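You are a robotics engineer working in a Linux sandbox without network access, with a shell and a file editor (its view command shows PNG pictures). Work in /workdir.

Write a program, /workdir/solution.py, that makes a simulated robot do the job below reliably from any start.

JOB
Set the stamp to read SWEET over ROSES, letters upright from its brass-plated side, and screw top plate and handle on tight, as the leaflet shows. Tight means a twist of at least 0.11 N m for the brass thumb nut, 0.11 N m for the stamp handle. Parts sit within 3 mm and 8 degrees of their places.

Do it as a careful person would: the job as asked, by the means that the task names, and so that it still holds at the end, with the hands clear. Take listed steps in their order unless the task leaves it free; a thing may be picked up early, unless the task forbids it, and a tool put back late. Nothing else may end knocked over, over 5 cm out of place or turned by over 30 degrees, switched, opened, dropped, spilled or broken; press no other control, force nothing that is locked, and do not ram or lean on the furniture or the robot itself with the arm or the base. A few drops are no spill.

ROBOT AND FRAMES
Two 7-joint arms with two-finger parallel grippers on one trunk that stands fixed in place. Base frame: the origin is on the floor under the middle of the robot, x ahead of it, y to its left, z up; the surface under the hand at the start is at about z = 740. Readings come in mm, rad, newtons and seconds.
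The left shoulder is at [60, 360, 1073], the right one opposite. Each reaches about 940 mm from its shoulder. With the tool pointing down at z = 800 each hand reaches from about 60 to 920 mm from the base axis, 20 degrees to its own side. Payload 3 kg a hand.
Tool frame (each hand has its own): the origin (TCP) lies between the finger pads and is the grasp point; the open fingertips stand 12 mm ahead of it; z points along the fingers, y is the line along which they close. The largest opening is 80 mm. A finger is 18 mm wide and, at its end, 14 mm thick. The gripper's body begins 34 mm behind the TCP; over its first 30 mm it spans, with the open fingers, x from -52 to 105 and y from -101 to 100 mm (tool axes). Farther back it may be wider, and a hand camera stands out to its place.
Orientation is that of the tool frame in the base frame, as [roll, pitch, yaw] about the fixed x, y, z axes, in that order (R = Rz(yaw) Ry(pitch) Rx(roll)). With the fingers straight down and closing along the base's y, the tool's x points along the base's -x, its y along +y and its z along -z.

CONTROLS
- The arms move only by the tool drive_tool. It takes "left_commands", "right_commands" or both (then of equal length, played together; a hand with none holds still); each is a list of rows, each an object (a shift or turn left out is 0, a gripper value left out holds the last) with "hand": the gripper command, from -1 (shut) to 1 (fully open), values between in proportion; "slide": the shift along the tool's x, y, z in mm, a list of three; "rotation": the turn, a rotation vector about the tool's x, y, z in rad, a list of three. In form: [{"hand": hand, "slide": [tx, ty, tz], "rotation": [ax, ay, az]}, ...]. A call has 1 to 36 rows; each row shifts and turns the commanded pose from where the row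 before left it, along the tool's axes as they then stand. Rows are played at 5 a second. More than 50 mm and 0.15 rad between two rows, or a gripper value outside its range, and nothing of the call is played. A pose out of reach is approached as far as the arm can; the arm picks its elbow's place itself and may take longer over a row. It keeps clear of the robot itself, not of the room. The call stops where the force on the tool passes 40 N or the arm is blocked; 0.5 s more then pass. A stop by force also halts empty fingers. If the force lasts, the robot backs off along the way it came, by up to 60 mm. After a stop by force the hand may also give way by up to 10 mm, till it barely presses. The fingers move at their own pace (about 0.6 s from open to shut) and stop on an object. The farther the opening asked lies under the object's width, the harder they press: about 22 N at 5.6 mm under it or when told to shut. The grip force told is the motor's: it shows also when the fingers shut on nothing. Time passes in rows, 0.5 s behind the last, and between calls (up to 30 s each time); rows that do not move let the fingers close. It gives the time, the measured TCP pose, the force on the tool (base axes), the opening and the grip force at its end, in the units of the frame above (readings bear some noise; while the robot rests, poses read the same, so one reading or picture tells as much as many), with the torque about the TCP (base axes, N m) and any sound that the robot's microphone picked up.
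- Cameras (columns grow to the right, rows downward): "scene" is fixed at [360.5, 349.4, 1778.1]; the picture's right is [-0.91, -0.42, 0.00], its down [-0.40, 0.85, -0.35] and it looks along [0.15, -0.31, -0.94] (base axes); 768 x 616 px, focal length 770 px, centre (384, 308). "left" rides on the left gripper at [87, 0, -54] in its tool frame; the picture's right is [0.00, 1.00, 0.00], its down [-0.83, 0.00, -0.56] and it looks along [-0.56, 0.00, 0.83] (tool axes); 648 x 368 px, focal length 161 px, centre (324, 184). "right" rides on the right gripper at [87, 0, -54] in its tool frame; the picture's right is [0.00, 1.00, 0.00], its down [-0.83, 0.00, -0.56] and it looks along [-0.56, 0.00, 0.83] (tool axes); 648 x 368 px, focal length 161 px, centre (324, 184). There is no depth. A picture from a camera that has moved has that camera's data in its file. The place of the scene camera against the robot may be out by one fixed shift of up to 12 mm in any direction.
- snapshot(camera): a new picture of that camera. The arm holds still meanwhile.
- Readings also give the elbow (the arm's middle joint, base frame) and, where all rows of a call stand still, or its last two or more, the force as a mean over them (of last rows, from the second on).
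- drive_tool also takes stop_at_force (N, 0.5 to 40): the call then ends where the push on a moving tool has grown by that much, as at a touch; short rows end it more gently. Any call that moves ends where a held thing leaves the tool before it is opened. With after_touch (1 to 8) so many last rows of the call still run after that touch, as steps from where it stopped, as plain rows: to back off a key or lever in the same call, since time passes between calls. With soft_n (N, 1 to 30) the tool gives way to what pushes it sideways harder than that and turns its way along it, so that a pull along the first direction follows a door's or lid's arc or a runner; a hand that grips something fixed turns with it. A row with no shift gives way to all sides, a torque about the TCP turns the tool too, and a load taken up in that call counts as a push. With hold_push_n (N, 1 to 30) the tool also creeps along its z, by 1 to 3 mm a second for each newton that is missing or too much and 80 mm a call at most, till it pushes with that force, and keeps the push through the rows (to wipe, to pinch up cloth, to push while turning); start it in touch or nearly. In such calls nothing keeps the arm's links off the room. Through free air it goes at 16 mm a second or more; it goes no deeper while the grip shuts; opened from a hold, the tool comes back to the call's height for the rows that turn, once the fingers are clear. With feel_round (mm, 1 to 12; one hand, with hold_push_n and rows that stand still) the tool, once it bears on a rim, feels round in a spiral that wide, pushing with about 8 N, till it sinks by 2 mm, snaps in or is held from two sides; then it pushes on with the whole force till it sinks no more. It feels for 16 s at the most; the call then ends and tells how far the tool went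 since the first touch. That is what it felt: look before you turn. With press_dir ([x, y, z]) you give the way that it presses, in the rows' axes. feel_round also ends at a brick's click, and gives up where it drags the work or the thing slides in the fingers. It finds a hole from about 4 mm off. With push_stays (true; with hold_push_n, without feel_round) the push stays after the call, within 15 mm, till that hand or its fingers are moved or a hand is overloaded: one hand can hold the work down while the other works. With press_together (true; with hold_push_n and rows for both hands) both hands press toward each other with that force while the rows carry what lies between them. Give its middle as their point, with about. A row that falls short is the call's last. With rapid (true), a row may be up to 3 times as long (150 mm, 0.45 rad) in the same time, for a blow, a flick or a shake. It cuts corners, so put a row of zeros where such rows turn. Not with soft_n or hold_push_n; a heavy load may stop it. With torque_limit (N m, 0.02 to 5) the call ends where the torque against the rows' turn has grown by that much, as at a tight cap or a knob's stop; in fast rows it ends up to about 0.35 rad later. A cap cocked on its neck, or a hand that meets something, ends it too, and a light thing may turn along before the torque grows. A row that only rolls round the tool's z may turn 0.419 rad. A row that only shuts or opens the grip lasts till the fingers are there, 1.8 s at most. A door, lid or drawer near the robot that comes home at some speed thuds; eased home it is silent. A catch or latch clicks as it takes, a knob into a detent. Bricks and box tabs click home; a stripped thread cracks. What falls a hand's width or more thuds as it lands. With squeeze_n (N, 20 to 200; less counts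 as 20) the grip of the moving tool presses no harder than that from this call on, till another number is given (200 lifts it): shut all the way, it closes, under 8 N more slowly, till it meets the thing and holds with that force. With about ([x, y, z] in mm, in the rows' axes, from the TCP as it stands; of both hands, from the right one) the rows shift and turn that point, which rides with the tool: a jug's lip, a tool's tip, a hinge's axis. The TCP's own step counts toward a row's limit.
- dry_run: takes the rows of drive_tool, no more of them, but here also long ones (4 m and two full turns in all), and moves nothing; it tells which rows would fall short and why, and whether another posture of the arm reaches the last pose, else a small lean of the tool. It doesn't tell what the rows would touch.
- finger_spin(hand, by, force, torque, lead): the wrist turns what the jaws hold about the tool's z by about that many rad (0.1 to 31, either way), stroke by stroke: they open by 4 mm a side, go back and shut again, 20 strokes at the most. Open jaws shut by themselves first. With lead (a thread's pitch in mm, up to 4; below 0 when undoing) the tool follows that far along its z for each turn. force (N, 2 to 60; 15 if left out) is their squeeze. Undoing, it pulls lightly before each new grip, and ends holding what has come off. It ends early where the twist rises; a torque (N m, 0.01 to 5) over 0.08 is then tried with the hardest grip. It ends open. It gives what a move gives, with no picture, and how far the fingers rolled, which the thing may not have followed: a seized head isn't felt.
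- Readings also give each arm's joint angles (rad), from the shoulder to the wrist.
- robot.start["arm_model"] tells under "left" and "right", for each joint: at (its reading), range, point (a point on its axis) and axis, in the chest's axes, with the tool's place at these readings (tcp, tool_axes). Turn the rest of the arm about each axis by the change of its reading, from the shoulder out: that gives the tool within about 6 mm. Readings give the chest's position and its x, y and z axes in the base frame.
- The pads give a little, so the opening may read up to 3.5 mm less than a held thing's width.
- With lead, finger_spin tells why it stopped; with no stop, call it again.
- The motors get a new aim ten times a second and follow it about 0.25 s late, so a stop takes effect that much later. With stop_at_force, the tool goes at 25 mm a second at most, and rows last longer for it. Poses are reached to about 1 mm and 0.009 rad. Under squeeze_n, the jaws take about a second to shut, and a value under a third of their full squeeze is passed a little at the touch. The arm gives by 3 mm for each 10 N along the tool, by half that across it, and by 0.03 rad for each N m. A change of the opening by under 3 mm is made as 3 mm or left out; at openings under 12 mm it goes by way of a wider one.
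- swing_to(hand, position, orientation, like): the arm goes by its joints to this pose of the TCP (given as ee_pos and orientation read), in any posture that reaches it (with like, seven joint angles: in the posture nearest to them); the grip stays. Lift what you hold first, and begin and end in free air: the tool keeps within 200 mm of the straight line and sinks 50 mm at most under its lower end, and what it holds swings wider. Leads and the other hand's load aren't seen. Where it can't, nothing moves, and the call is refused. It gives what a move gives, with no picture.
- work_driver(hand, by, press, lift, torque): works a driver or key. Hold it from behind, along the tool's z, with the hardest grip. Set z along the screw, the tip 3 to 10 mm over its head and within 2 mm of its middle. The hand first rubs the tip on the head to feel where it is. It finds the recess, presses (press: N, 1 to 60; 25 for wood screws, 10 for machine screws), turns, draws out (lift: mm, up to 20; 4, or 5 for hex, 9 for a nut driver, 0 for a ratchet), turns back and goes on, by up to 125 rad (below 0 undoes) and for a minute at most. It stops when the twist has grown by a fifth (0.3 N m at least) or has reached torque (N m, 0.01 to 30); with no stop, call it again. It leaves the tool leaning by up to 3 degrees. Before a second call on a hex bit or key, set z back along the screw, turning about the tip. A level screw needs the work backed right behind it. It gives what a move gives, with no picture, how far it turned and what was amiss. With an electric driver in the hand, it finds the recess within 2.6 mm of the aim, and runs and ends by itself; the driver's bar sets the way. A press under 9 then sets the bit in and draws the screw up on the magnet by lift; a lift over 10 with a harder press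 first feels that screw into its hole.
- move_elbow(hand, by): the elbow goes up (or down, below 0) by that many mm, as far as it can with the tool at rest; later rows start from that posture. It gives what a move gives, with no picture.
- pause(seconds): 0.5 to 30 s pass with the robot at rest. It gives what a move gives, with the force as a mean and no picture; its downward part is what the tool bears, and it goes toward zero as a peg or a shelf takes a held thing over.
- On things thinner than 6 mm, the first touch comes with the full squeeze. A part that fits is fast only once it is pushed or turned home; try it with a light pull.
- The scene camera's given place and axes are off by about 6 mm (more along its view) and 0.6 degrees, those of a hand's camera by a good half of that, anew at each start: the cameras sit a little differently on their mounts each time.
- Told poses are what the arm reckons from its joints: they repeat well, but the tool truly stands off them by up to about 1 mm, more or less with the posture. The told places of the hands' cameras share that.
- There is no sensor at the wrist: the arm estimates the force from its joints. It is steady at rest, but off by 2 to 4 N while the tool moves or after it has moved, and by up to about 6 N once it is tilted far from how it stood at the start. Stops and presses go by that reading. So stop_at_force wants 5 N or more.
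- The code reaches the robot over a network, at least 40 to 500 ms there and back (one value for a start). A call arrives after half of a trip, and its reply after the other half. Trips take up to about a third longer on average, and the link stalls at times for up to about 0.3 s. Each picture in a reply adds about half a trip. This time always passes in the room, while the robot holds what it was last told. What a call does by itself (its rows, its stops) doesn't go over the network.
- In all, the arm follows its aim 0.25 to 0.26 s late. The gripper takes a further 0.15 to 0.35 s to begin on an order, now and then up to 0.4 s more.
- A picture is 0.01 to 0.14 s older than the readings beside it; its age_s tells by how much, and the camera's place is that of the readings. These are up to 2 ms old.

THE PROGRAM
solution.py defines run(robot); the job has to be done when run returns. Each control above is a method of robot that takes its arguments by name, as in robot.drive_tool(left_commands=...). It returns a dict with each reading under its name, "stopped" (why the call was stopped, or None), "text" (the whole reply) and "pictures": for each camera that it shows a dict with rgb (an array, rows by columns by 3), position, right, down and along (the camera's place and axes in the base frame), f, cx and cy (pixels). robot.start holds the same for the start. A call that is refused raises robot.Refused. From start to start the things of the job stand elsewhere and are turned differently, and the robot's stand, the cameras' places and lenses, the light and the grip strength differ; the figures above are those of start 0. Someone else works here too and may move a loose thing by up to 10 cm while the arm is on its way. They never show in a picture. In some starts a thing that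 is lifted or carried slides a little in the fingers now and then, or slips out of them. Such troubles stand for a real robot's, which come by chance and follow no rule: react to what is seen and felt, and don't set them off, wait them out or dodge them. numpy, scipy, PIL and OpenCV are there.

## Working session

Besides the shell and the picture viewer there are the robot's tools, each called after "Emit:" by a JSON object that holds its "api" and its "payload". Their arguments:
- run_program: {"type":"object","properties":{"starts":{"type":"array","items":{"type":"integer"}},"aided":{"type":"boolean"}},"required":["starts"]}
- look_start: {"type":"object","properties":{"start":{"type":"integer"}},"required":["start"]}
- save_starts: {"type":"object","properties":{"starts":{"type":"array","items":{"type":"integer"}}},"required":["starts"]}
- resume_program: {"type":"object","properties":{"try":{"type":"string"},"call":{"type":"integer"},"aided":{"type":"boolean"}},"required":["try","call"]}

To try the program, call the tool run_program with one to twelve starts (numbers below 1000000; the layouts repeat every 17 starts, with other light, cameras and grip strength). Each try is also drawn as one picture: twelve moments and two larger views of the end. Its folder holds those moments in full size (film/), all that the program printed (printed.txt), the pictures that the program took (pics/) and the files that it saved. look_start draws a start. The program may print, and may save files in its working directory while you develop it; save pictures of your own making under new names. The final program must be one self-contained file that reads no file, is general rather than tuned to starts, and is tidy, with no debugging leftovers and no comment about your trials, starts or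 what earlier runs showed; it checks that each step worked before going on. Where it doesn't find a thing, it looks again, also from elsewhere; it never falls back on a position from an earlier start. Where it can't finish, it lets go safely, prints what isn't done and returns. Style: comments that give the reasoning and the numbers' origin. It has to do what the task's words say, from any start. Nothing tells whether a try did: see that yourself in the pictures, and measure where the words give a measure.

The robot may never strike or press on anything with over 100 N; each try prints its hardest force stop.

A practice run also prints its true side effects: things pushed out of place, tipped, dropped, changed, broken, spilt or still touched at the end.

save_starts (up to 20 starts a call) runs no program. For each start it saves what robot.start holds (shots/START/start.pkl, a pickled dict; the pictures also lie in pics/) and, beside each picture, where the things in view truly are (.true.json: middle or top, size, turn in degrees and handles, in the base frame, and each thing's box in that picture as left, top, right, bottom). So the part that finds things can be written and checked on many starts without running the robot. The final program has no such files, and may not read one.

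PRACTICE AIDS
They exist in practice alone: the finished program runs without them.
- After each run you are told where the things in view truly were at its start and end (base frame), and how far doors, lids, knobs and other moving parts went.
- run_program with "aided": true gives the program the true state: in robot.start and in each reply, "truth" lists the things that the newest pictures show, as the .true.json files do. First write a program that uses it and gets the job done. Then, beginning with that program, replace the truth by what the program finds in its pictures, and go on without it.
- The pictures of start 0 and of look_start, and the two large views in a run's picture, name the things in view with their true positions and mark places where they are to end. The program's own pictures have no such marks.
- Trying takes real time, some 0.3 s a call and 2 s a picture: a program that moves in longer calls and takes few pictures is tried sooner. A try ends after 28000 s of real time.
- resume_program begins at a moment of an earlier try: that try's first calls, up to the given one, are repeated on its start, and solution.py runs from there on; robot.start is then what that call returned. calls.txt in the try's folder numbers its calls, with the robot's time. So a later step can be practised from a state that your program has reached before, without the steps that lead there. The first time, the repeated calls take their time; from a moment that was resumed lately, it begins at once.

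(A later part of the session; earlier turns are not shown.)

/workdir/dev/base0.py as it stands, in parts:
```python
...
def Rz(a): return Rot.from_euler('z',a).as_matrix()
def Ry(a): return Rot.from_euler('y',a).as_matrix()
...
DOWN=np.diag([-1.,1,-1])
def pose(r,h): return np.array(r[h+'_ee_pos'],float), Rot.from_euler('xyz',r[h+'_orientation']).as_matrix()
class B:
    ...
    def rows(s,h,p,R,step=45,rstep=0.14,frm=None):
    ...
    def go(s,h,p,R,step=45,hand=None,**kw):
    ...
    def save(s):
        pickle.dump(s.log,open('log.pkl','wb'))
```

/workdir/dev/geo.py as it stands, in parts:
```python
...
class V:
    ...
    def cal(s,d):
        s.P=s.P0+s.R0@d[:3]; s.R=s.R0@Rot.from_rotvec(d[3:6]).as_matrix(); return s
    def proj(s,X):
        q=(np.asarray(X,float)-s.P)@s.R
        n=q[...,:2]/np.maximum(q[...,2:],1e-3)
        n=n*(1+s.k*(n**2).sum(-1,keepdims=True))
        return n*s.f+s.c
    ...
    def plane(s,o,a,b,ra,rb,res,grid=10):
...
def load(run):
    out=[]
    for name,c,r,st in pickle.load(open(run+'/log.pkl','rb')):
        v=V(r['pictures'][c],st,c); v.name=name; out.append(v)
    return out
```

View /workdir/viz/a.png

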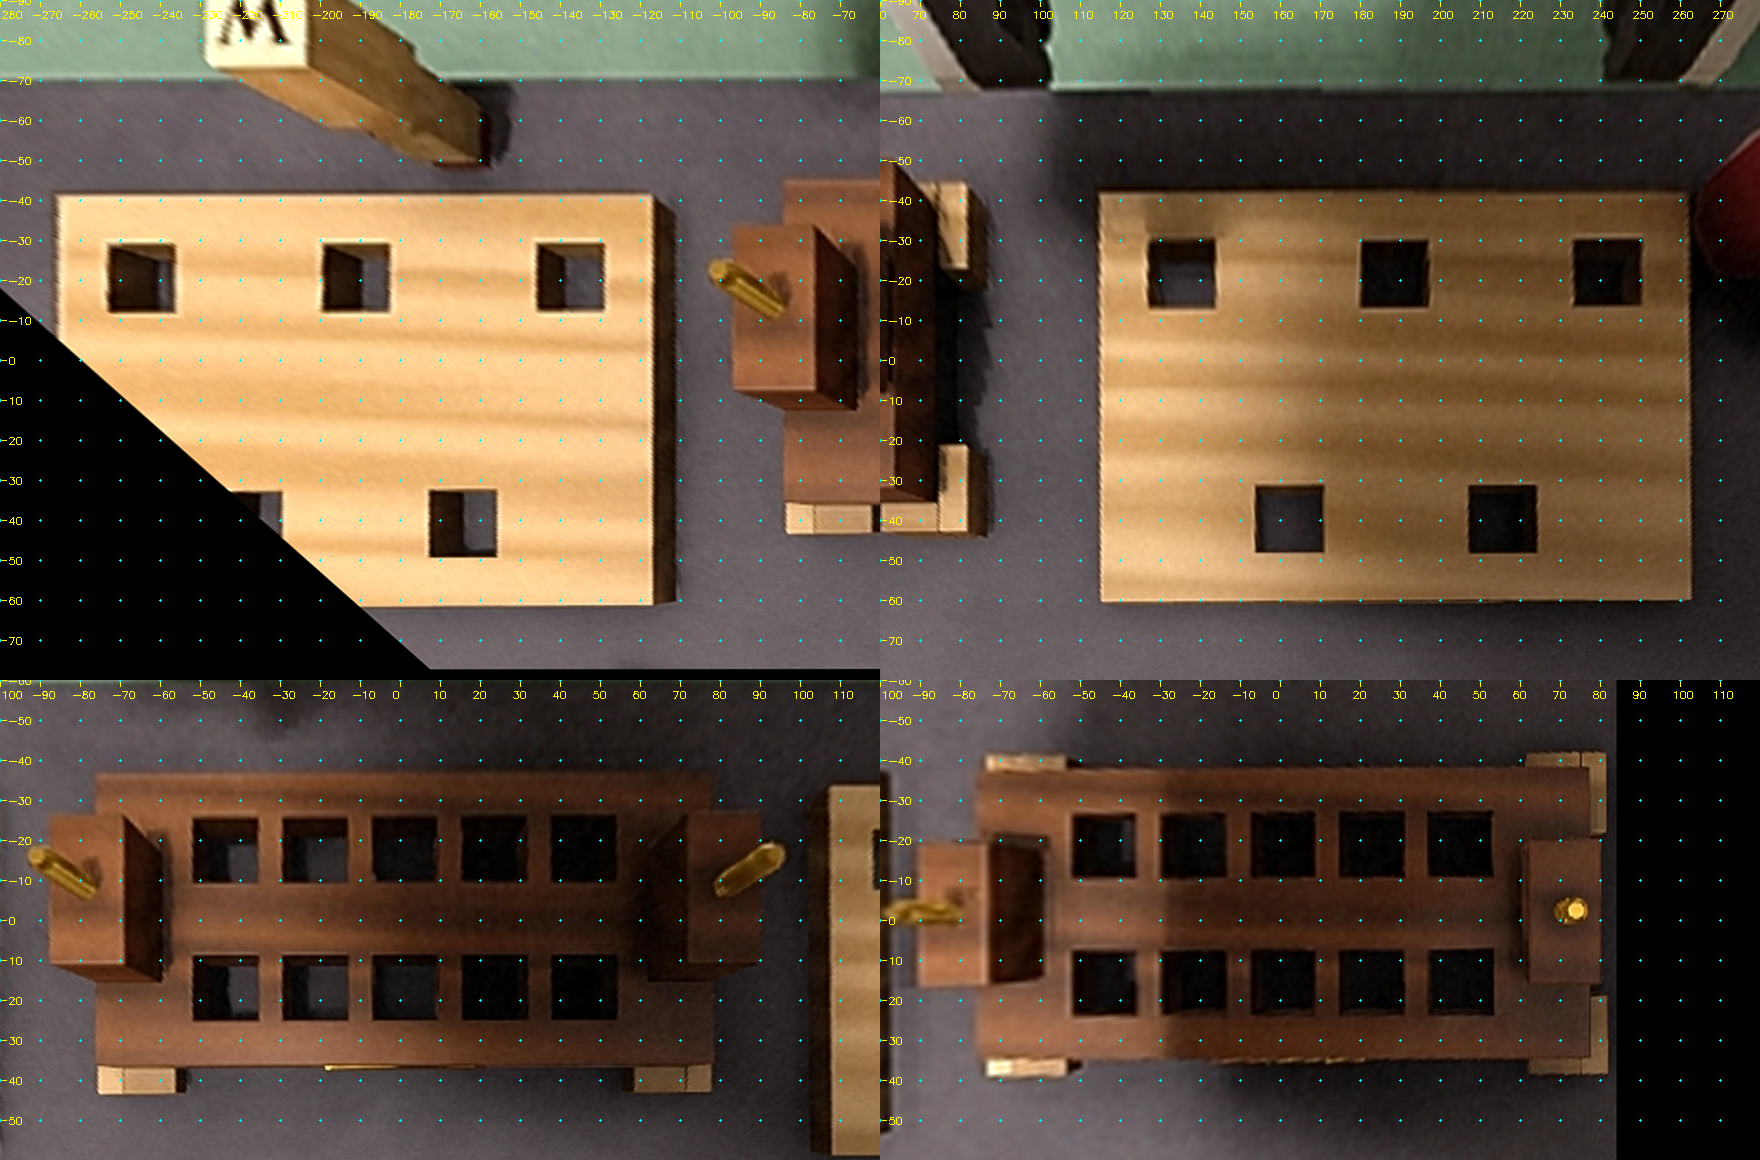

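```bash
cd /workdir; cat > dev/fit0.py <<'EOF'
import sys; sys.path.insert(0,'dev')
from geo import *
from scipy.optimize import least_squares
from scipy.ndimage import map_coordinates, gaussian_filter1d
def rect(cx,cy,z,a,b,pol,step=3.,trim=2.):
    # points, outward normals, polarity(+1 = inside brighter)
    P=[];N=[]
    for ax,sg in ((0,1),(0,-1),(1,1),(1,-1)):
        half=(a,b)[ax]; L=(b,a)[ax]
        n=int(max(2,round(2*NOM(L)/step)))
        for t in np.linspace(-1,1,n):
            p=[cx,cy,z]; p[ax]+=sg*half; p[1-ax]+=t*(L-trim); P.append(p)
            nn=[0,0,0]; nn[ax]=sg*pol; N.append(nn)
    return np.array(P),np.array(N,float)
def NOM(L): return 8 if L<12 else 18 if L<25 else 36 if L<45 else 51 if L<60 else 75
def measure(v,X,N,rng,chan):
    T=np.cross(N,[0,0,1.]) if not isinstance(N,tuple) else N[1]
    if isinstance(N,tuple): N=N[0]
    u=v.proj(X); t=v.proj(X+T*.1)-u; t/=np.linalg.norm(t,axis=1,keepdims=True)
    n=np.c_[t[:,1],-t[:,0]]; n*=np.sign(((v.proj(X+N*.1)-u)*n).sum(1))[:,None]
    s=np.arange(-rng-1,rng+1.01,.25)
    pr=0
    for o in (-.7,0,.7):
        q=u[:,None]+n[:,None]*s[None,:,None]+t[:,None]*o
        pr=pr+map_coordinates(chan,[q[...,1],q[...,0]],order=1,mode='nearest')/3
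    g=-gaussian_filter1d(pr,2.0,axis=1,order=1)*4
    g=g[:,4:-4]; s=s[4:-4]
    i=g.argmax(1); ii=np.clip(i,1,len(s)-2); k=np.arange(len(X))
    a,b,c=g[k,ii-1],g[k,ii],g[k,ii+1]
    off=s[ii]+.25*np.clip(.5*(a-c)/np.minimum(a-2*b+c,-1e-6),-1,1)
    H,W=chan.shape
    ok=(i==ii)&(b>5)&(u[:,0]>4)&(u[:,0]<W-5)&(u[:,1]>4)&(u[:,1]<(H-35 if v.h!='scene' else H-5))&(((X-v.P)@v.R[:,2])>20)
    if v.h!='scene': ok&=~((u[:,1]>230)&(np.abs(np.abs(u[:,0]-324)-120)<70))
    return u+n*off[:,None],n,ok
names=dict(rx=-9.,ry=189.,rz=757.,ra=51.,rb=74.,hf=21.,hn=-40.,hp=53.,hh=8.5,hz=769.,ha=36.,hb=76.,pp=22.,pr=17.,ph=8.,qz=784.,qa=15.,qb=8.,qy=68.)
def model(d):
    L=[]
    for sy in (1,-1):
        L.append(rect(d['rx'],sy*d['ry'],d['rz'],d['ra'],d['rb'],1))
        for k in (-1,0,1): L.append(rect(d['hf'],sy*d['ry']+k*d['hp'],d['rz'],d['hh'],d['hh'],-1))
        for k in (-.5,.5): L.append(rect(d['hn'],sy*d['ry']+k*d['hp'],d['rz'],d['hh'],d['hh'],-1))
    n1=sum(len(l[0]) for l in L)
    L.append(rect(0,0,d['hz'],d['ha'],d['hb'],1))
    for sx in (1,-1):
        for k in range(-2,3): L.append(rect(sx*d['pr'],k*d['pp'],d['hz'],d['ph'],d['ph'],-1))
    for sy in (1,-1): L.append(rect(0,sy*d['qy'],d['qz'],d['qa'],d['qb'],1))
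    return np.vstack([l[0] for l in L]),np.vstack([l[1] for l in L]),n1
if __name__=='__main__':
    vs=[v for v in load('runs/003_start0')+load('runs/002_start0') if v.name in('cal','a','b','c','plate','leaf','handle')]
    keys=list(names); nv=len(vs)
    x=np.r_[[names[k] for k in keys],672,40,0,0,0,0,np.zeros(6),0,161.4,np.zeros(6*nv)]
    K=len(keys)
    def setup(x):
        d=dict(zip(keys,x)); X,N,n1=model(d)
        X[n1:]=X[n1:]@Rot.from_euler('z',x[K+5]).as_matrix().T+[x[K+3],x[K+4],0]
        X=X@Rot.from_euler('z',x[K+2]).as_matrix().T+[x[K],x[K+1],0]
        for i,v in enumerate(vs):
            v.cal(x[K+6:K+12]+x[K+14+6*i:K+20+6*i]); v.k=x[K+12]; v.f=x[K+13]
        return X,N
    for rng in (5,3,2,1.5):
        X,N=setup(x); M=[measure(v,X,N,rng,v.img[...,0]) for v in vs]
        def res(x):
            X,N=setup(x)
            r=np.concatenate([((v.proj(X[ok])-u[ok])*n[ok]).sum(1) for v,(u,n,ok) in zip(vs,M)])
            r=np.sign(r)*np.sqrt(np.log1p((r/.3)**2))*.3
            return np.r_[r,(x[K+14:].reshape(-1,6)/[.5,.5,.5,.002,.002,.002]).ravel()*.6]
        o=least_squares(res,x,x_scale='jac',max_nfev=12); x=o.x
        print(rng,np.sqrt(np.mean(o.fun**2)),len(o.fun))
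    print({k:round(a,2) for k,a in zip(keys,x)})
    np.set_printoptions(suppress=True,precision=4,linewidth=150)
    print(x[K:K+14]); print(x[K+14:].reshape(-1,6))
    np.save('dev/cal0.npy',x[K+6:K+12])
EOF
time python3 dev/fit0.py
```

```text
5 0.24433607941814162 12498
3 0.19782120277976398 12236
2 0.18004599683253877 12210
1.5 0.16509817800405416 12028
{'rx': np.float64(-570.63), 'ry': np.float64(186.99), 'rz': np.float64(755.78), 'ra': np.float64(49.96), 'rb': np.float64(72.05), 'hf': np.float64(-540.63), 'hn': np.float64(-600.57), 'hp': np.float64(52.02), 'hh': np.float64(8.24), 'hz': np.float64(766.82), 'ha': np.float64(35.97), 'hb': np.float64(75.88), 'pp': np.float64(21.99), 'pr': np.float64(17.01), 'ph': np.float64(8.06), 'qz': np.float64(782.97), 'qa': np.float64(15.81), 'qb': np.float64(7.82), 'qy': np.float64(67.0)}
[1232.9164   40.322     0.0004 -560.6012    0.0369    0.0002    1.8546   -1.9667    3.718    -0.0039   -0.0035    0.0015    0.0001  161.3379]
[[ 0.2489 -0.0411 -0.0445  0.0006  0.0002  0.    ]
 [-0.1956 -0.3212  0.0839  0.0007 -0.0002 -0.0002]
 [-0.1661 -0.0375 -0.0581 -0.0009  0.0004 -0.0001]
 [-0.0047 -0.0915  0.1223  0.     -0.0002  0.    ]
 [-0.0771 -0.03    0.0953 -0.0014 -0.0001  0.0003]
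 [ 0.1272  0.1469  0.1235 -0.0002 -0.0007 -0.0005]
 [-0.0583  0.0178 -0.0142 -0.0009  0.0002  0.0002]
 [-0.071  -0.022  -0.146  -0.001  -0.0005 -0.0005]
 [ 0.0935 -0.1258 -0.103   0.0001  0.0008  0.0004]
 [-0.1021  0.0277 -0.1897  0.      0.0002  0.0003]
 [ 0.0145  0.0969  0.0541  0.0006  0.0001  0.0001]
 [ 0.004  -0.0263  0.1002  0.0012 -0.0004  0.0004]
 [-0.0383 -0.1566 -0.0011  0.0004 -0.0009 -0.0003]
 [-0.022   0.2458  0.0136  0.0002 -0.0005 -0.0002]
 [ 0.0539 -0.1188 -0.021  -0.0007  0.0006 -0.001 ]
 [ 0.115   0.0627 -0.095   0.0003  0.0002  0.0001]
 [ 0.0139 -0.0626 -0.0634 -0.0004  0.0003  0.0004]
 [ 0.0382  0.4348 -0.0159  0.0001  0.0002  0.0006]
 [ 0.018  -0.0572  0.0585  0.0008 -0.0002  0.0003]
 [ 0.0082  0.0581  0.1005  0.0004  0.0006 -0.0005]]
real	0m25.939s
user	0m34.460s
sys	0m0.371s
```

```bash
cd /workdir; cat > dev/m1.py <<'EOF'
import sys; sys.path.insert(0,'dev')
from geo import *
c=np.load('dev/cal0.npy')
v3=[v.cal(c) if v.h=='right' else v for v in load('runs/003_start0')]
v2=[v.cal(c) if v.h=='right' else v for v in load('runs/002_start0')]
dz=-1.2
def d(a): return np.array([np.cos(np.radians(a)),np.sin(np.radians(a)),0])
Z=np.array([0,0,1.])
ims=[]
S=np.array([576.3,165.3,749+dz])
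v=v3[14]
ims.append(v.plane(S-d(82-90)*9.5,-d(82),-Z,(-25,25),(-40,10),.1,5))
ims.append(v.plane(S-d(82-90)*7.5,-d(82),-Z,(-25,25),(-40,10),.1,5))
ims.append(v.plane(S-d(82)*9.5,d(-8),-Z,(-25,25),(-40,10),.1,5))
v=[v for v in v2 if v.name=='blocks'][0]
ims.append(v.plane([412.3,-110.7,772+dz],d(-4),-d(86),(-25,25),(-25,25),.1,5))
v=[v for v in v2 if v.name=='upside'][0]
ims.append(v.plane([427.3,-226.7,772+dz],d(120),-d(210),(-25,25),(-25,25),.1,5))
v=[v for v in v2 if v.name=='lying'][0]
ims.append(v.plane([787.3,-241.7,759+dz],d(18),-d(108),(-25,25),(-25,25),.1,5))
v=v3[8]
ims.append(v.plane([698.3,-236.7,762+dz],d(20),-d(110),(-25,25),(-25,25),.1,5))
v=[v for v in v2 if v.name=='nut'][0]
ims.append(v.plane([470.3,-57.7,740+dz],d(-90),-Z,(-25,25),(-40,10),.1,5))
cv2.imwrite('viz/a.png',np.vstack([np.hstack(ims[:4]),np.hstack(ims[4:])]))
hs=[v for v in v3 if v.name=='hand' and v.h=='right']
ims=[]
for v in hs[:3]:
    p=np.array(v.r['left_ee_pos'])
    ims.append(v.plane(p,[1,0,0],-Z,(-130,130),(-150,30),.4,20))
cv2.imwrite('viz/b.png',np.hstack(ims))
EOF
python3 dev/m1.py
```

```text
(no output)
```

View /workdir/viz/a.png

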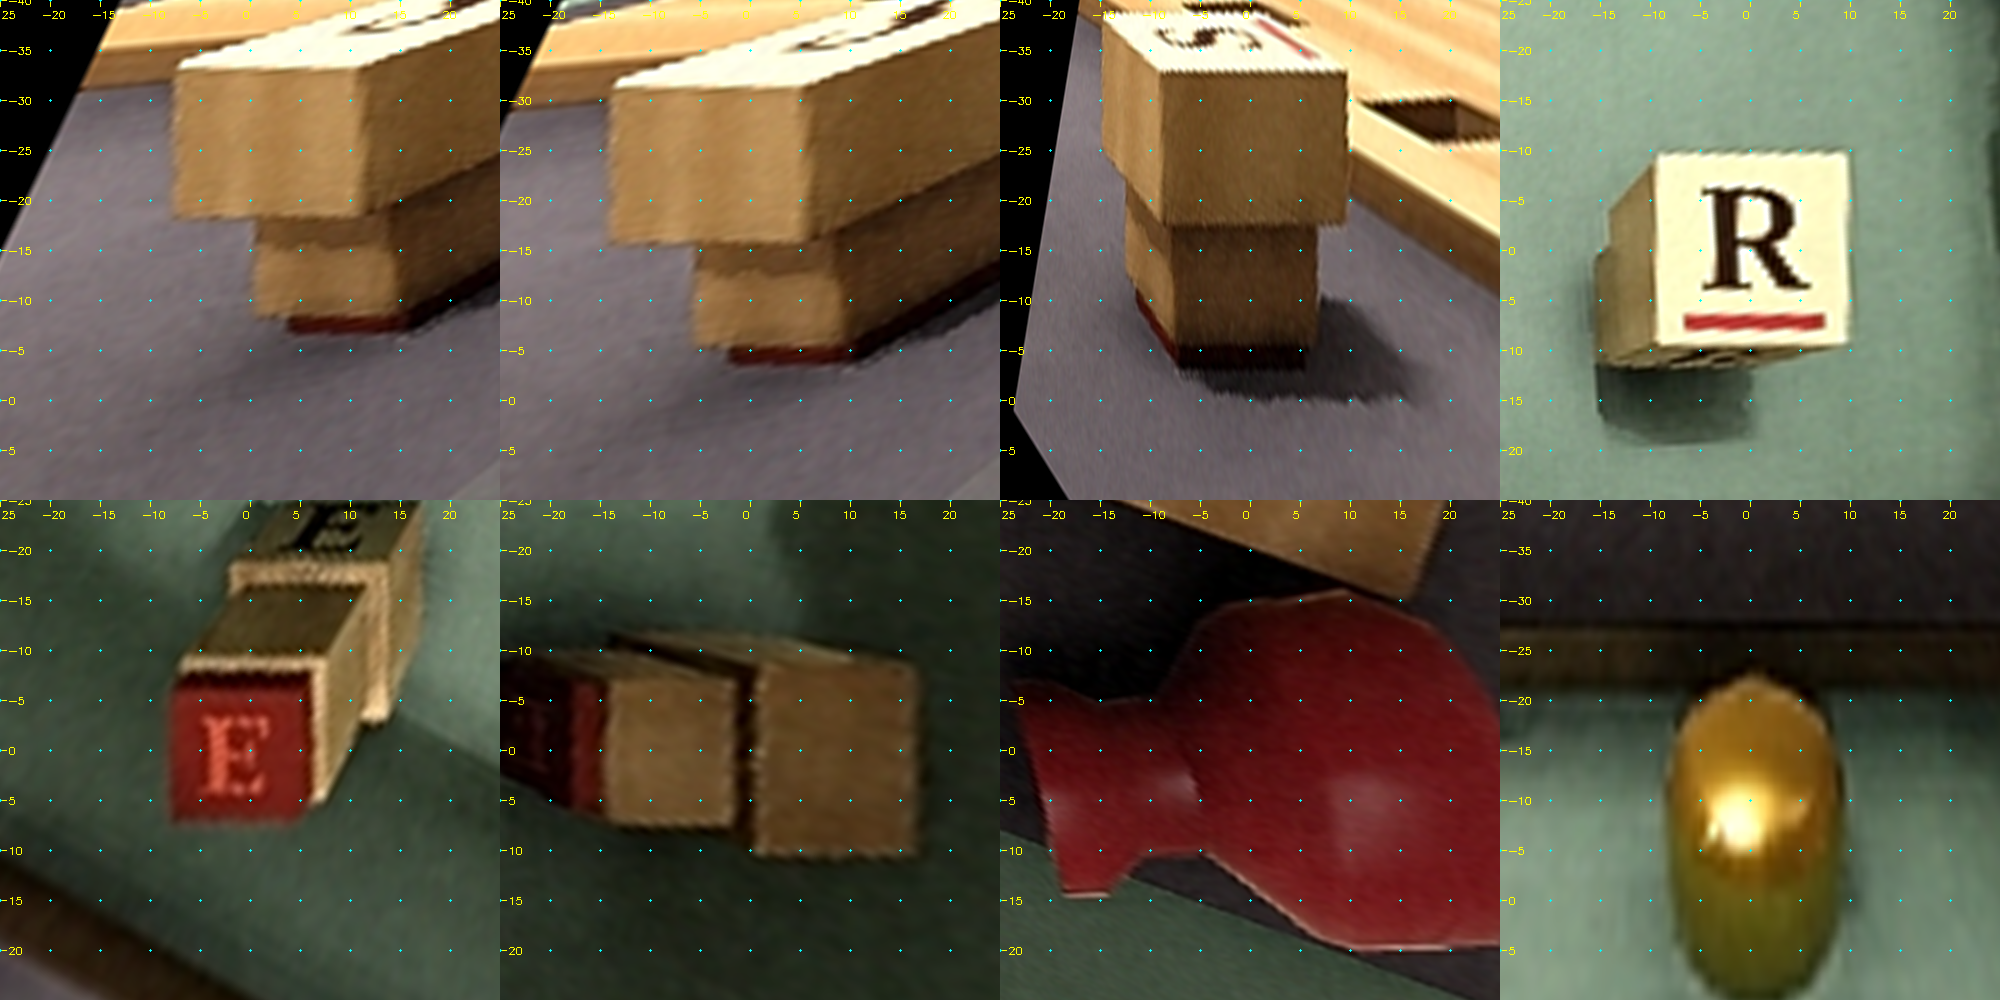

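View /workdir/viz/b.png

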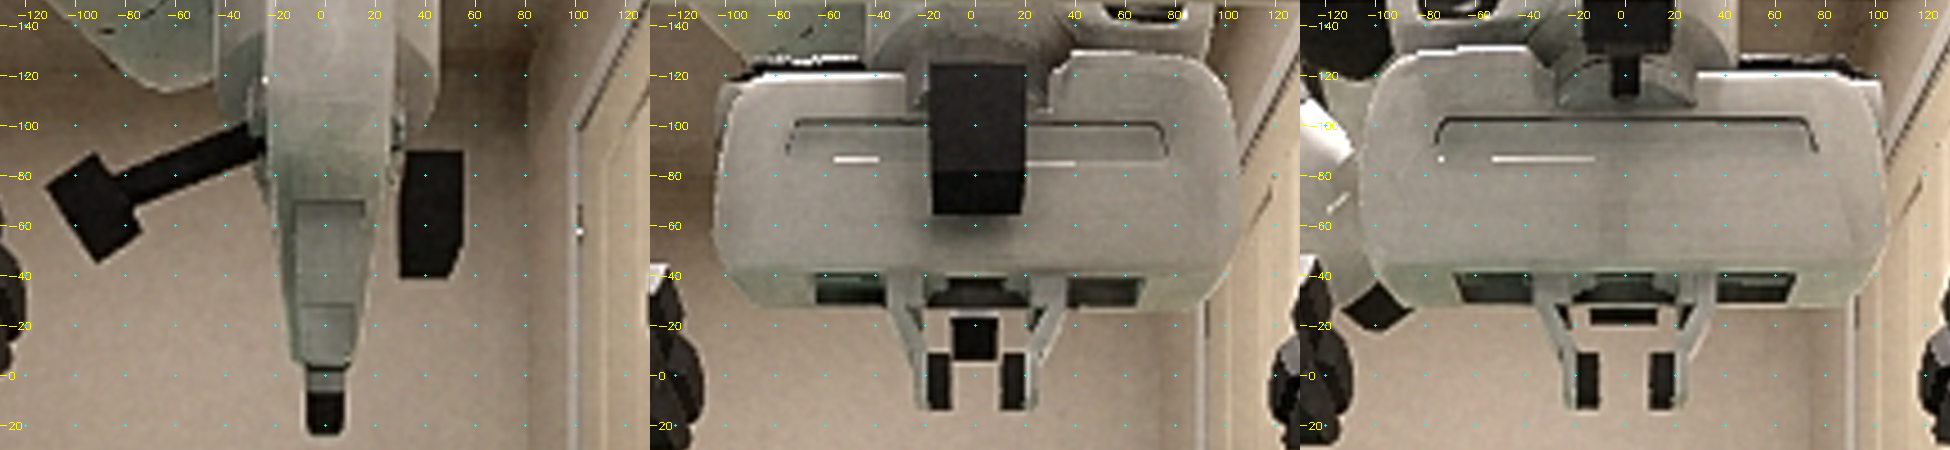

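```bash
cd /workdir; cat > dev/e3.py <<'EOF'
def run(robot):
    np.set_printoptions(suppress=True,precision=3,linewidth=150)
    b=B(robot)
    b.go('left',[422,500,1050],DOWN)
    h='right'
    def rd(tag,r):
        b.r=r; p,R=pose(r,h); print(tag,p,Rot.from_matrix(R@DOWN.T).as_rotvec(),'F',r[h+'_contact_force'],'t',r['clock'],r['stopped'],'w',r[h+'_width'])
    def dv(rows,**kw): return robot.drive_tool(right_commands=rows,**kw)
    b.go(h,[690,0,840],DOWN); print(b.r['right_joint angles'])
    rd('pause',robot.pause(seconds=0.5)); rd('pause',robot.pause(seconds=1))
    rd('zero',dv([{}])); rd('zero',dv([{},{}]))
    for d in ([.3,0,0],[.3,0,0],[-.3,0,0],[0,.3,0],[0,.3,0],[0,-.6,0],[0,0,10],[0,0,10],[0,0,-20],[0,30,0],[0,-30,0]):
        rd(str(d),dv([{'slide':d},{}]))
    rd('rot',dv([{'rotation':[0,0,.01]},{}])); rd('rot',dv([{'rotation':[0,.01,0]},{}]));rd('rot',dv([{'rotation':[0,-.01,-.01]},{}]))
    rd('slow',dv([{'slide':[0,0,2]}]*10,stop_at_force=6))
    rd('up',dv([{'slide':[0,0,-20]}]))
    b.go(h,[600,40,900],DOWN)
    b.go(h,[370,40,860],DOWN); print(b.r['right_joint angles'])
    for tilt,w in ((0,1),(0,-1),(-0.5,0),(-0.65,0),(-0.8,0),(0.6,0),(0.85,0),(1.0,0),(1.15,0)):
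        yaw=0.5 if tilt<=0 else 3.14
        if tilt==0.6:
            b.go(h,[370,40,860],Rz(1.5)@DOWN); b.go(h,[370,40,860],Rz(3.14)@DOWN)
        R=Rz(yaw)@DOWN@Ry(tilt)
        b.go(h,[370,40,800],R,hand=w); rd('p',robot.pause(seconds=.5)); 
        rd(f'TOUCH {tilt}',dv(b.rows(h,np.array([370,40,740.]),R,step=2)[:36],stop_at_force=6)); print(b.r['text'].split('\n')[0:2],b.r['right_joint angles'])
        rd('p',robot.pause(seconds=.5))
        b.go(h,[370,40,800],R)
    b.go(h,[400,-100,900],Rz(2)@DOWN)
EOF
cat dev/base0.py dev/e3.py > solution.py
```

```text
(no output)
```

Emit:
{"api": "run_program", "payload": {"starts": [0], "aided": true}}

```text
start 0: the program ran to its end; ended at 133 s after 72 calls; force stops 0; side effects: none; picture: runs/004_start0/film.png
truly, at the start (base frame, mm): letter block middle [553.0, -195.0, 765.0], turned 14.0 degrees; letter block middle [730.0, 209.0, 765.0], turned 90.0 degrees; letter block middle [787.0, -242.0, 749.0], turned 18.0 degrees; letter block middle [664.0, 391.0, 756.0], turned -176.0 degrees; letter block middle [538.0, 191.0, 765.0], turned 25.0 degrees; letter block middle [412.0, -111.0, 756.0], turned -4.0 degrees; letter block middle [453.0, -154.0, 756.0], turned 135.0 degrees; letter block middle [576.0, 165.0, 765.0], turned 82.0 degrees; letter block middle [427.0, -227.0, 756.0], turned 120.0 degrees; letter block middle [543.0, 246.0, 765.0], turned -95.0 degrees; clear top plate middle [547.0, 40.0, 764.0], turned -90.0 degrees; brass thumb nut middle [470.0, -58.0, 747.0], turned 144.0 degrees; brass thumb nut middle [597.0, 329.0, 756.0], turned -45.0 degrees; stamp handle middle [698.0, -237.0, 762.0], turned 159.0 degrees; stamp holder middle [672.0, 40.0, 773.0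], turned -90.0 degrees; stamp project board middle [617.0, 40.0, 748.0], turned -90.0 degrees
truly, at the end (base frame, mm): letter block middle [553.0, -195.0, 765.0], turned 14.0 degrees; letter block middle [730.0, 209.0, 765.0], turned 90.0 degrees; letter block middle [787.0, -242.0, 749.0], turned 18.0 degrees; letter block middle [664.0, 391.0, 756.0], turned -176.0 degrees; letter block middle [538.0, 191.0, 765.0], turned 25.0 degrees; letter block middle [412.0, -111.0, 756.0], turned -4.0 degrees; letter block middle [453.0, -154.0, 756.0], turned 135.0 degrees; letter block middle [576.0, 165.0, 765.0], turned 82.0 degrees; letter block middle [427.0, -227.0, 756.0], turned 120.0 degrees; letter block middle [543.0, 246.0, 765.0], turned -95.0 degrees; clear top plate middle [547.0, 40.0, 764.0], turned -90.0 degrees; brass thumb nut middle [470.0, -58.0, 747.0], turned 144.0 degrees; brass thumb nut middle [597.0, 329.0, 756.0], turned -45.0 degrees; stamp handle middle [698.0, -237.0, 762.0], turned 159.0 degrees; stamp project board middle [617.0, 40.0, 748.0], turned -90.0 degrees; stamp holder middle [672.0, 40.0, 773.0], turned -90.0 degrees
 0.003 -0.006  0.002] None t 100.9 real 0.26 [] F [2.9, -1.2, 0.6] w 40.0
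go right [370.  40. 800.] err [-0.4 -0.6 -0.2] [-0.002  0.002 -0.001] None t 102.1 real 0.31 [] F [2.4, -2.4, 0.0] w 40.0
p [369.4  39.7 799.8] [-1.292  0.006  2.863] F [2.5, -1.6, 0.3] t 103.3 None w 40.0
TOUCH 0.85 [369.1  39.8 755. ] [-1.287 -0.003  2.862] F [2.0, -1.2, 0.1] t 109.0 stopped in row 25 (right hand): the force on the tool changed by as much as was asked; the commanded pose now lies on the row's line, as far along as the tool got w 40.0
['clock: 109.0', 'left_ee_pos: [422.1, 499.5, 1049.6]'] [0.719, 0.579, 0.333, 2.318, -1.89, 0.89, -0.417]
p [369.2  39.8 755. ] [-1.287 -0.003  2.862] F [2.0, -1.3, 0.1] t 110.2 None w 40.0
go right [370.  40. 800.] err [-0.2 -0.2 -0.6] [-0.002  0.002 -0.001] None t 111.4 real 0.31 [] F [3.9, -1.1, -0.5] w 40.0
go right [370.  40. 800.] err [0.5 0.3 1. ] [0.003 0.    0.008] None t 112.5 real 0.33 [] F [4.7, -1.4, -0.1] w 40.0
p [370.3  40.3 801. ] [ 1.504  0.007 -2.753] F [4.8, -1.3, -0.1] t 113.8 None w 40.0
TOUCH 1.0 [370.8  40.6 759.6] [-1.505 -0.001  2.755] F [3.0, -2.2, 1.8] t 119.0 stopped in row 22 (right hand): the force on the tool changed by as much as was asked; the commanded pose now lies on the row's line, as far along as the tool got w 40.0
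['clock: 119.0', 'left_ee_pos: [422.1, 499.5, 1049.6]'] [0.787, 0.602, 0.325, 2.325, -1.929, 1.065, -0.339]
p [370.8  40.6 759.6] [-1.505 -0.001  2.755] F [3.1, -2.1, 1.8] t 120.2 None w 40.0
go right [370.  40. 800.] err [-0.6 -0.6  0.3] [ 0.001 -0.     0.003] None t 121.1 real 0.26 [] F [3.0, -1.2, 0.6] w 40.0
go right [370.  40. 800.] err [-0.4 -0.1 -0.1] [-0.005 -0.002  0.   ] None t 122.3 real 0.34 [] F [4.0, -1.1, 0.2] w 40.0
p [369.5  40.3 799.7] [ 1.71  -0.008 -2.633] F [4.3, -1.1, 0.2] t 123.5 None w 40.0
TOUCH 1.15 [370.   40.9 769.3] [ 1.707 -0.005 -2.634] F [1.2, -3.2, 2.1] t 127.8 stopped in row 18 (right hand): the force on the tool changed by as much as was asked; the commanded pose now lies on the row's line, as far along as the tool got w 40.0
['clock: 127.8', 'left_ee_pos: [422.1, 499.5, 1049.7]'] [0.855, 0.623, 0.316, 2.334, -1.937, 1.236, -0.288]
p [370.   40.9 769.4] [ 1.71  -0.008 -2.633] F [1.9, -2.0, -0.2] t 129.0 None w 40.0
go right [370.  40. 800.] err [ 0. -1.  0.] [ 0.005 -0.004 -0.007] None t 129.9 real 0.28 [] F [4.2, -2.7, 0.6] w 40.0
go right [ 400. -100.  900.] err [ 0.2  0.5 -0.4] [0.001 0.004 0.008] None t 133.1 real 0.93 [] F [1.8, 0.2, 1.2] w 40.0
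```

```bash
cd /workdir; cut -c1-230 $(ls -d runs/* | tail -1)/printed.txt | grep -v '^go'
```

```text
[0.447, 0.829, 0.094, 1.426, -0.093, 0.894, 0.567]
pause [690.   -0.  840.1] [ 0.    -0.    -0.001] F [0.7, -0.7, 0.7] t 5.4 None w 80.1
pause [690.    0.1 840.1] [ 0.    -0.    -0.001] F [0.6, -0.7, 0.8] t 7.1 None w 80.1
zero [690.   -0.  840.1] [ 0.    -0.    -0.001] F [0.8, -0.8, 0.9] t 8.1 None w 80.1
zero [690.   -0.  840.1] [ 0.    -0.    -0.001] F [0.7, -0.7, 1.0] t 9.2 None w 80.1
[0.3, 0, 0] [690.   -0.  840.1] [ 0.    -0.    -0.001] F [0.8, -0.7, 0.7] t 10.4 None w 80.1
[0.3, 0, 0] [689.4  -0.3 840.1] [ 0.    -0.    -0.001] F [1.1, -0.6, 1.8] t 11.5 None w 80.1
[-0.3, 0, 0] [689.4  -0.3 840. ] [ 0.    -0.    -0.001] F [1.1, -0.7, 1.8] t 12.7 None w 80.1
[0, 0.3, 0] [689.4  -0.3 840. ] [ 0.    -0.    -0.001] F [1.0, -0.7, 2.1] t 13.8 None w 80.1
[0, 0.3, 0] [689.4  -0.3 840. ] [ 0.    -0.    -0.001] F [1.1, -0.7, 1.8] t 15.0 None w 80.1
[0, -0.6, 0] [689.4  -0.3 840. ] [ 0.    -0.    -0.001] F [1.2, -0.7, 1.7] t 16.1 None w 80.1
[0, 0, 10] [689.3  -0.2 829.8] [ 0.    -0.    -0.001] F [-0.3, -2.1, 2.0] t 17.3 None w 80.1
[0, 0, 10] [689.4   0.1 820.4] [ 0.    -0.    -0.001] F [1.0, -0.2, -0.1] t 18.4 None w 80.1
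[0, 0, -20] [689.9   0.1 839.8] [ 0.    -0.    -0.001] F [3.0, -2.9, 1.1] t 19.6 None w 80.1
[0, 30, 0] [689.6  30.1 839.7] [-0.002 -0.     0.002] F [2.4, -3.5, 0.5] t 20.8 None w 80.1
[0, -30, 0] [689.6  -0.6 840.4] [ 0.    -0.    -0.001] F [1.7, -1.1, 1.6] t 22.1 None w 80.1
rot [689.6  -0.4 840.3] [ 0.001 -0.    -0.009] F [1.5, -1.1, 2.3] t 23.3 None w 80.1
rot [689.8  -0.4 840.4] [ 0.004  0.012 -0.009] F [1.8, -1.5, 0.3] t 24.4 None w 80.1
rot [689.3  -0.3 840. ] [-0.002 -0.     0.001] F [2.1, -0.8, 2.3] t 25.5 None w 80.1
slow [689.4   0.  819.8] [-0.    -0.     0.001] F [0.9, -2.1, 1.5] t 28.3 None w 80.1
up [688.8  -0.4 839.4] [-0.002  0.002  0.001] F [-0.3, -0.6, 0.8] t 29.2 None w 80.1
[0.703, 0.25, 0.201, 2.381, -0.105, 0.518, 0.99]
p [369.5  40.4 800.5] [0.005 0.001 0.498] F [1.6, -3.2, 0.1] t 35.3 None w 80.1
TOUCH 0 [369.7  40.2 752.4] [0.002 0.    0.498] F [1.8, -3.1, 0.5] t 41.3 stopped in row 27 (right hand): the force on the tool changed by as much as was asked; the commanded pose now lies on the row's line, as far along as the to
['clock: 41.3', 'left_ee_pos: [422.1, 499.4, 1049.6]'] [0.696, 0.539, 0.171, 2.32, -0.29, 0.302, 0.625]
p [369.7  40.2 752.4] [0.004 0.001 0.498] F [2.0, -3.2, 0.4] t 42.6 None w 80.1
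p [370.   40.4 800. ] [0.001 0.004 0.496] F [1.2, -1.2, 3.3] t 46.6 None w 0.0
TOUCH 0 [369.9  40.2 752.4] [0.002 0.    0.503] F [1.3, -2.1, 1.2] t 52.9 stopped in row 28 (right hand): the force on the tool changed by as much as was asked; the commanded pose now lies on the row's line, as far along as the to
['clock: 52.9', 'left_ee_pos: [422.1, 499.5, 1049.6]'] [0.698, 0.539, 0.169, 2.32, -0.291, 0.3, 0.62]
p [370.   40.3 752.4] [ 0.002 -0.002  0.503] F [1.1, -2.4, 1.3] t 54.2 None w 0.0
p [370.2  40.7 800.4] [ 0.123 -0.489  0.484] F [0.2, -0.7, 1.3] t 58.2 None w 40.0
TOUCH -0.5 [370.3  40.9 755. ] [ 0.126 -0.488  0.492] F [1.9, -1.4, 1.5] t 64.1 stopped in row 26 (right hand): the force on the tool changed by as much as was asked; the commanded pose now lies on the row's line, as far along as 
['clock: 64.1', 'left_ee_pos: [422.1, 499.5, 1049.6]'] [1.712, 0.819, -0.813, 2.464, -0.595, -0.449, 1.3]
p [370.4  40.9 755. ] [ 0.126 -0.488  0.492] F [2.2, -1.1, 1.2] t 65.3 None w 40.0
p [369.9  39.7 800.2] [ 0.159 -0.634  0.478] F [1.8, -3.2, 1.8] t 68.8 None w 40.0
TOUCH -0.65 [370.4  40.2 763.1] [ 0.159 -0.634  0.478] F [3.0, -0.7, 0.7] t 73.6 None w 40.0
['clock: 73.6', 'left_ee_pos: [422.2, 499.5, 1049.6]'] [1.756, 0.843, -0.716, 2.543, -0.07, -0.567, 0.927]
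p [370.3  40.3 763.2] [ 0.16  -0.634  0.478] F [3.0, -0.6, 0.7] t 74.8 None w 40.0
p [369.9  40.9 800.6] [ 0.173 -0.692  0.477] F [3.2, -1.9, 0.0] t 78.1 None w 40.0
TOUCH -0.8 [368.9  40.7 788.6] [ 0.147 -0.724  0.467] F [3.2, -5.2, 1.8] t 82.3 None w 40.0
['clock: 82.3', 'left_ee_pos: [422.2, 499.5, 1049.6]'] [1.955, 0.901, -0.876, 2.585, -0.073, -0.571, 1.045]
p [368.8  40.7 788.6] [ 0.147 -0.724  0.467] F [2.9, -5.3, 1.9] t 83.5 None w 40.0
p [369.7  40.4 799.8] [-0.924  0.002  3.002] F [2.2, -1.8, 0.7] t 93.2 None w 40.0
TOUCH 0.6 [370.1  41.1 755.3] [-0.924  0.002  3.002] F [1.5, -2.8, 1.9] t 98.8 stopped in row 24 (right hand): the force on the tool changed by as much as was asked; the commanded pose now lies on the row's line, as far along as t
['clock: 98.8', 'left_ee_pos: [422.1, 499.5, 1049.6]'] [0.609, 0.559, 0.339, 2.292, -1.74, 0.63, -0.637]
p [370.6  40.1 755.3] [-0.924  0.002  3.002] F [1.9, -3.0, 1.4] t 100.0 None w 40.0
p [369.4  39.7 799.8] [-1.292  0.006  2.863] F [2.5, -1.6, 0.3] t 103.3 None w 40.0
TOUCH 0.85 [369.1  39.8 755. ] [-1.287 -0.003  2.862] F [2.0, -1.2, 0.1] t 109.0 stopped in row 25 (right hand): the force on the tool changed by as much as was asked; the commanded pose now lies on the row's line, as far along as
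['clock: 109.0', 'left_ee_pos: [422.1, 499.5, 1049.6]'] [0.719, 0.579, 0.333, 2.318, -1.89, 0.89, -0.417]
p [369.2  39.8 755. ] [-1.287 -0.003  2.862] F [2.0, -1.3, 0.1] t 110.2 None w 40.0
p [370.3  40.3 801. ] [ 1.504  0.007 -2.753] F [4.8, -1.3, -0.1] t 113.8 None w 40.0
TOUCH 1.0 [370.8  40.6 759.6] [-1.505 -0.001  2.755] F [3.0, -2.2, 1.8] t 119.0 stopped in row 22 (right hand): the force on the tool changed by as much as was asked; the commanded pose now lies on the row's line, as far along as 
['clock: 119.0', 'left_ee_pos: [422.1, 499.5, 1049.6]'] [0.787, 0.602, 0.325, 2.325, -1.929, 1.065, -0.339]
p [370.8  40.6 759.6] [-1.505 -0.001  2.755] F [3.1, -2.1, 1.8] t 120.2 None w 40.0
p [369.5  40.3 799.7] [ 1.71  -0.008 -2.633] F [4.3, -1.1, 0.2] t 123.5 None w 40.0
TOUCH 1.15 [370.   40.9 769.3] [ 1.707 -0.005 -2.634] F [1.2, -3.2, 2.1] t 127.8 stopped in row 18 (right hand): the force on the tool changed by as much as was asked; the commanded pose now lies on the row's line, as far along as
['clock: 127.8', 'left_ee_pos: [422.1, 499.5, 1049.7]'] [0.855, 0.623, 0.316, 2.334, -1.937, 1.236, -0.288]
p [370.   40.9 769.4] [ 1.71  -0.008 -2.633] F [1.9, -2.0, -0.2] t 129.0 None w 40.0
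```

```bash
cd /workdir; cat > dev/base1.py <<'EOF'
import numpy as np, cv2, time, pickle
from scipy.spatial.transform import Rotation as Rot
np.set_printoptions(suppress=True,precision=2,linewidth=150)
def Rz(a): return Rot.from_euler('z',a).as_matrix()
def Ry(a): return Rot.from_euler('y',a).as_matrix()
DOWN=np.diag([-1.,1,-1])
def TR(yaw,lean=0): return Rz(yaw)@DOWN@Ry(lean)
class A:
    def __init__(s,robot,h):
        s.robot=robot; s.h=h; s.r=robot.start; s.log=[]
    @property
    def p(s): return np.array(s.r[s.h+'_ee_pos'],float)
    @property
    def R(s): return Rot.from_euler('xyz',s.r[s.h+'_orientation']).as_matrix()
    def rows(s,poses):
        p0,R0=s.p,s.R; out=[]
        for p,R in poses:
            out.append({'slide':(R0.T@(p-p0)).tolist(),'rotation':Rot.from_matrix(R0.T@R).as_rotvec().tolist()}); p0,R0=p,R
        return out
    def line(s,p,R,step):
        p=np.array(p,float); p0,R0=s.p,s.R
        rv=Rot.from_matrix(R0.T@R).as_rotvec()
        n=max(1,int(np.ceil(max(np.linalg.norm(p-p0)/step,np.linalg.norm(rv)/.14))))
        return [(p0+(p-p0)*t,R0@Rot.from_rotvec(rv*t).as_matrix()) for t in np.arange(1,n+1)/n]
    def dv(s,rows,**kw):
        s.r=s.robot.drive_tool(**{s.h+'_commands':rows},**kw); return s.r
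    def go(s,p,R,step=40,w=None,**kw):
        rows=s.rows(s.line(p,R,step))
        if w is not None: rows[0]['hand']=w/40-1
        while rows:
            s.dv(rows[:36],**kw); rows=rows[36:]
            if s.r['stopped']: break
        return s.r
    def grip(s,w): s.dv([{'hand':w/40-1}]); s.show('grip')
    def show(s,tag,p=None,R=None):
        r=s.r;h=s.h
        print(tag,s.p if p is None else s.p-p,'' if R is None else Rot.from_matrix(s.R@R.T).as_rotvec()*1000,'F',r[h+'_contact_force'],'T',r[h+'_wrist_torque'],'w',r[h+'_width'],r[h+'_gripper_force'],'t',r['clock'],r['stopped'],[l for l in r['text'].split('\n') if not l.startswith(('left','right','chest','clock','stopped'))])
    def fine(s,p,R,n=4,tol=.2):
        e=[]
        for i in range(n):
            e.append(np.linalg.norm((s.p-p)[:2]))
            if e[-1]<tol: break
            s.go(p,R)
        e.append(np.linalg.norm((s.p-p)[:2]))
        return np.array(e)
    def snap(s,name,c=None):
        r=s.robot.snapshot(camera=c or s.h); s.log.append((name,c or s.h,r,s.r)); return r
    def truth(s,name,near):
        t=s.snap('t').get('truth',[])
        t=[x for x in t if name in x['name']]
        if t:
            x=min(t,key=lambda x:np.linalg.norm(np.array(x['centre'])-near)); print('   truth',x)
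    def save(s): pickle.dump(s.log,open('log.pkl','wb'))
EOF
cat > dev/e4.py <<'EOF'
def run(robot):
    l=A(robot,'left'); l.go([422,500,1050],DOWN)
    a=A(robot,'right'); a.r=l.r
    rng=np.random.default_rng(0)
    a.go([690,0,840],DOWN)
    for mode in ('iter','dither','spiral'):
      for i in range(6):
        p=np.array([680,30,830.])+rng.uniform(-30,30,3)*[1,1,.3]
        a.go(p,DOWN)
        if mode=='iter': print(mode,a.fine(p,DOWN,6))
        else:
            e=[np.linalg.norm((a.p-p)[:2])]
            for k in range(3):
                if mode=='dither': off=[np.array([1,1,0])*m for m in (2,-1.5,1,-.6,0)]
                else: off=[np.array([np.cos(j*1.9),np.sin(j*1.9),0])*m for j,m in enumerate((2,2,1.6,1.2,.9,.6,.3,0))]
                a.dv(a.rows([(p+o,DOWN) for o in off])); e.append(np.linalg.norm((a.p-p)[:2]))
            print(mode,np.array(e))
    B=np.array([553.3,-194.7,781]); R=TR(np.radians(104))
    a.go(B+[0,0,70],R,w=36); a.go(B+[0,0,40],R); a.fine(B+[0,0,40],R); a.snap('pre')
    a.go(B+[0,0,4],R,step=10); a.fine(B+[0,0,4],R); a.show('at',B,R)
    a.grip(0); a.go(B+[0,0,60],R,step=20); a.snap('held')
    P=np.array([689.3,84.4,784.])
    a.go(P+[0,0,60],DOWN); a.snap('above')
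    for off in ([0,0],[.8,0],[-.8,0],[0,.8],[0,-.8],[1.3,0],[0,1.3],[2.2,0]):
        q=P+[*off,24]
        a.go(q,DOWN,step=15); e=a.fine(q,DOWN); a.show(f'hover {off}',P,DOWN)
        if off==[0,0]: a.snap('hover')
        a.go(q-[0,0,16],DOWN,step=2,stop_at_force=6); a.show('  down',P,DOWN)
        if off==[0,0]: a.snap('in')
        if a.r['stopped']:
            a.dv([{}]*2,hold_push_n=6,feel_round=2.5); a.show('  feel',P,DOWN)
        a.go(a.p+[0,0,20],DOWN,step=10)
    q=P+[0,0,24]; a.go(q,DOWN); a.fine(q,DOWN); a.snap('hover2')
    a.go(q-[0,0,11],DOWN,step=2,stop_at_force=6); a.show('  down',P,DOWN)
    a.grip(30); a.go(q+[0,0,30],DOWN); a.truth('letter',P)
    a.save()
EOF
cat dev/base1.py dev/e4.py > solution.py
```

```text
(no output)
```

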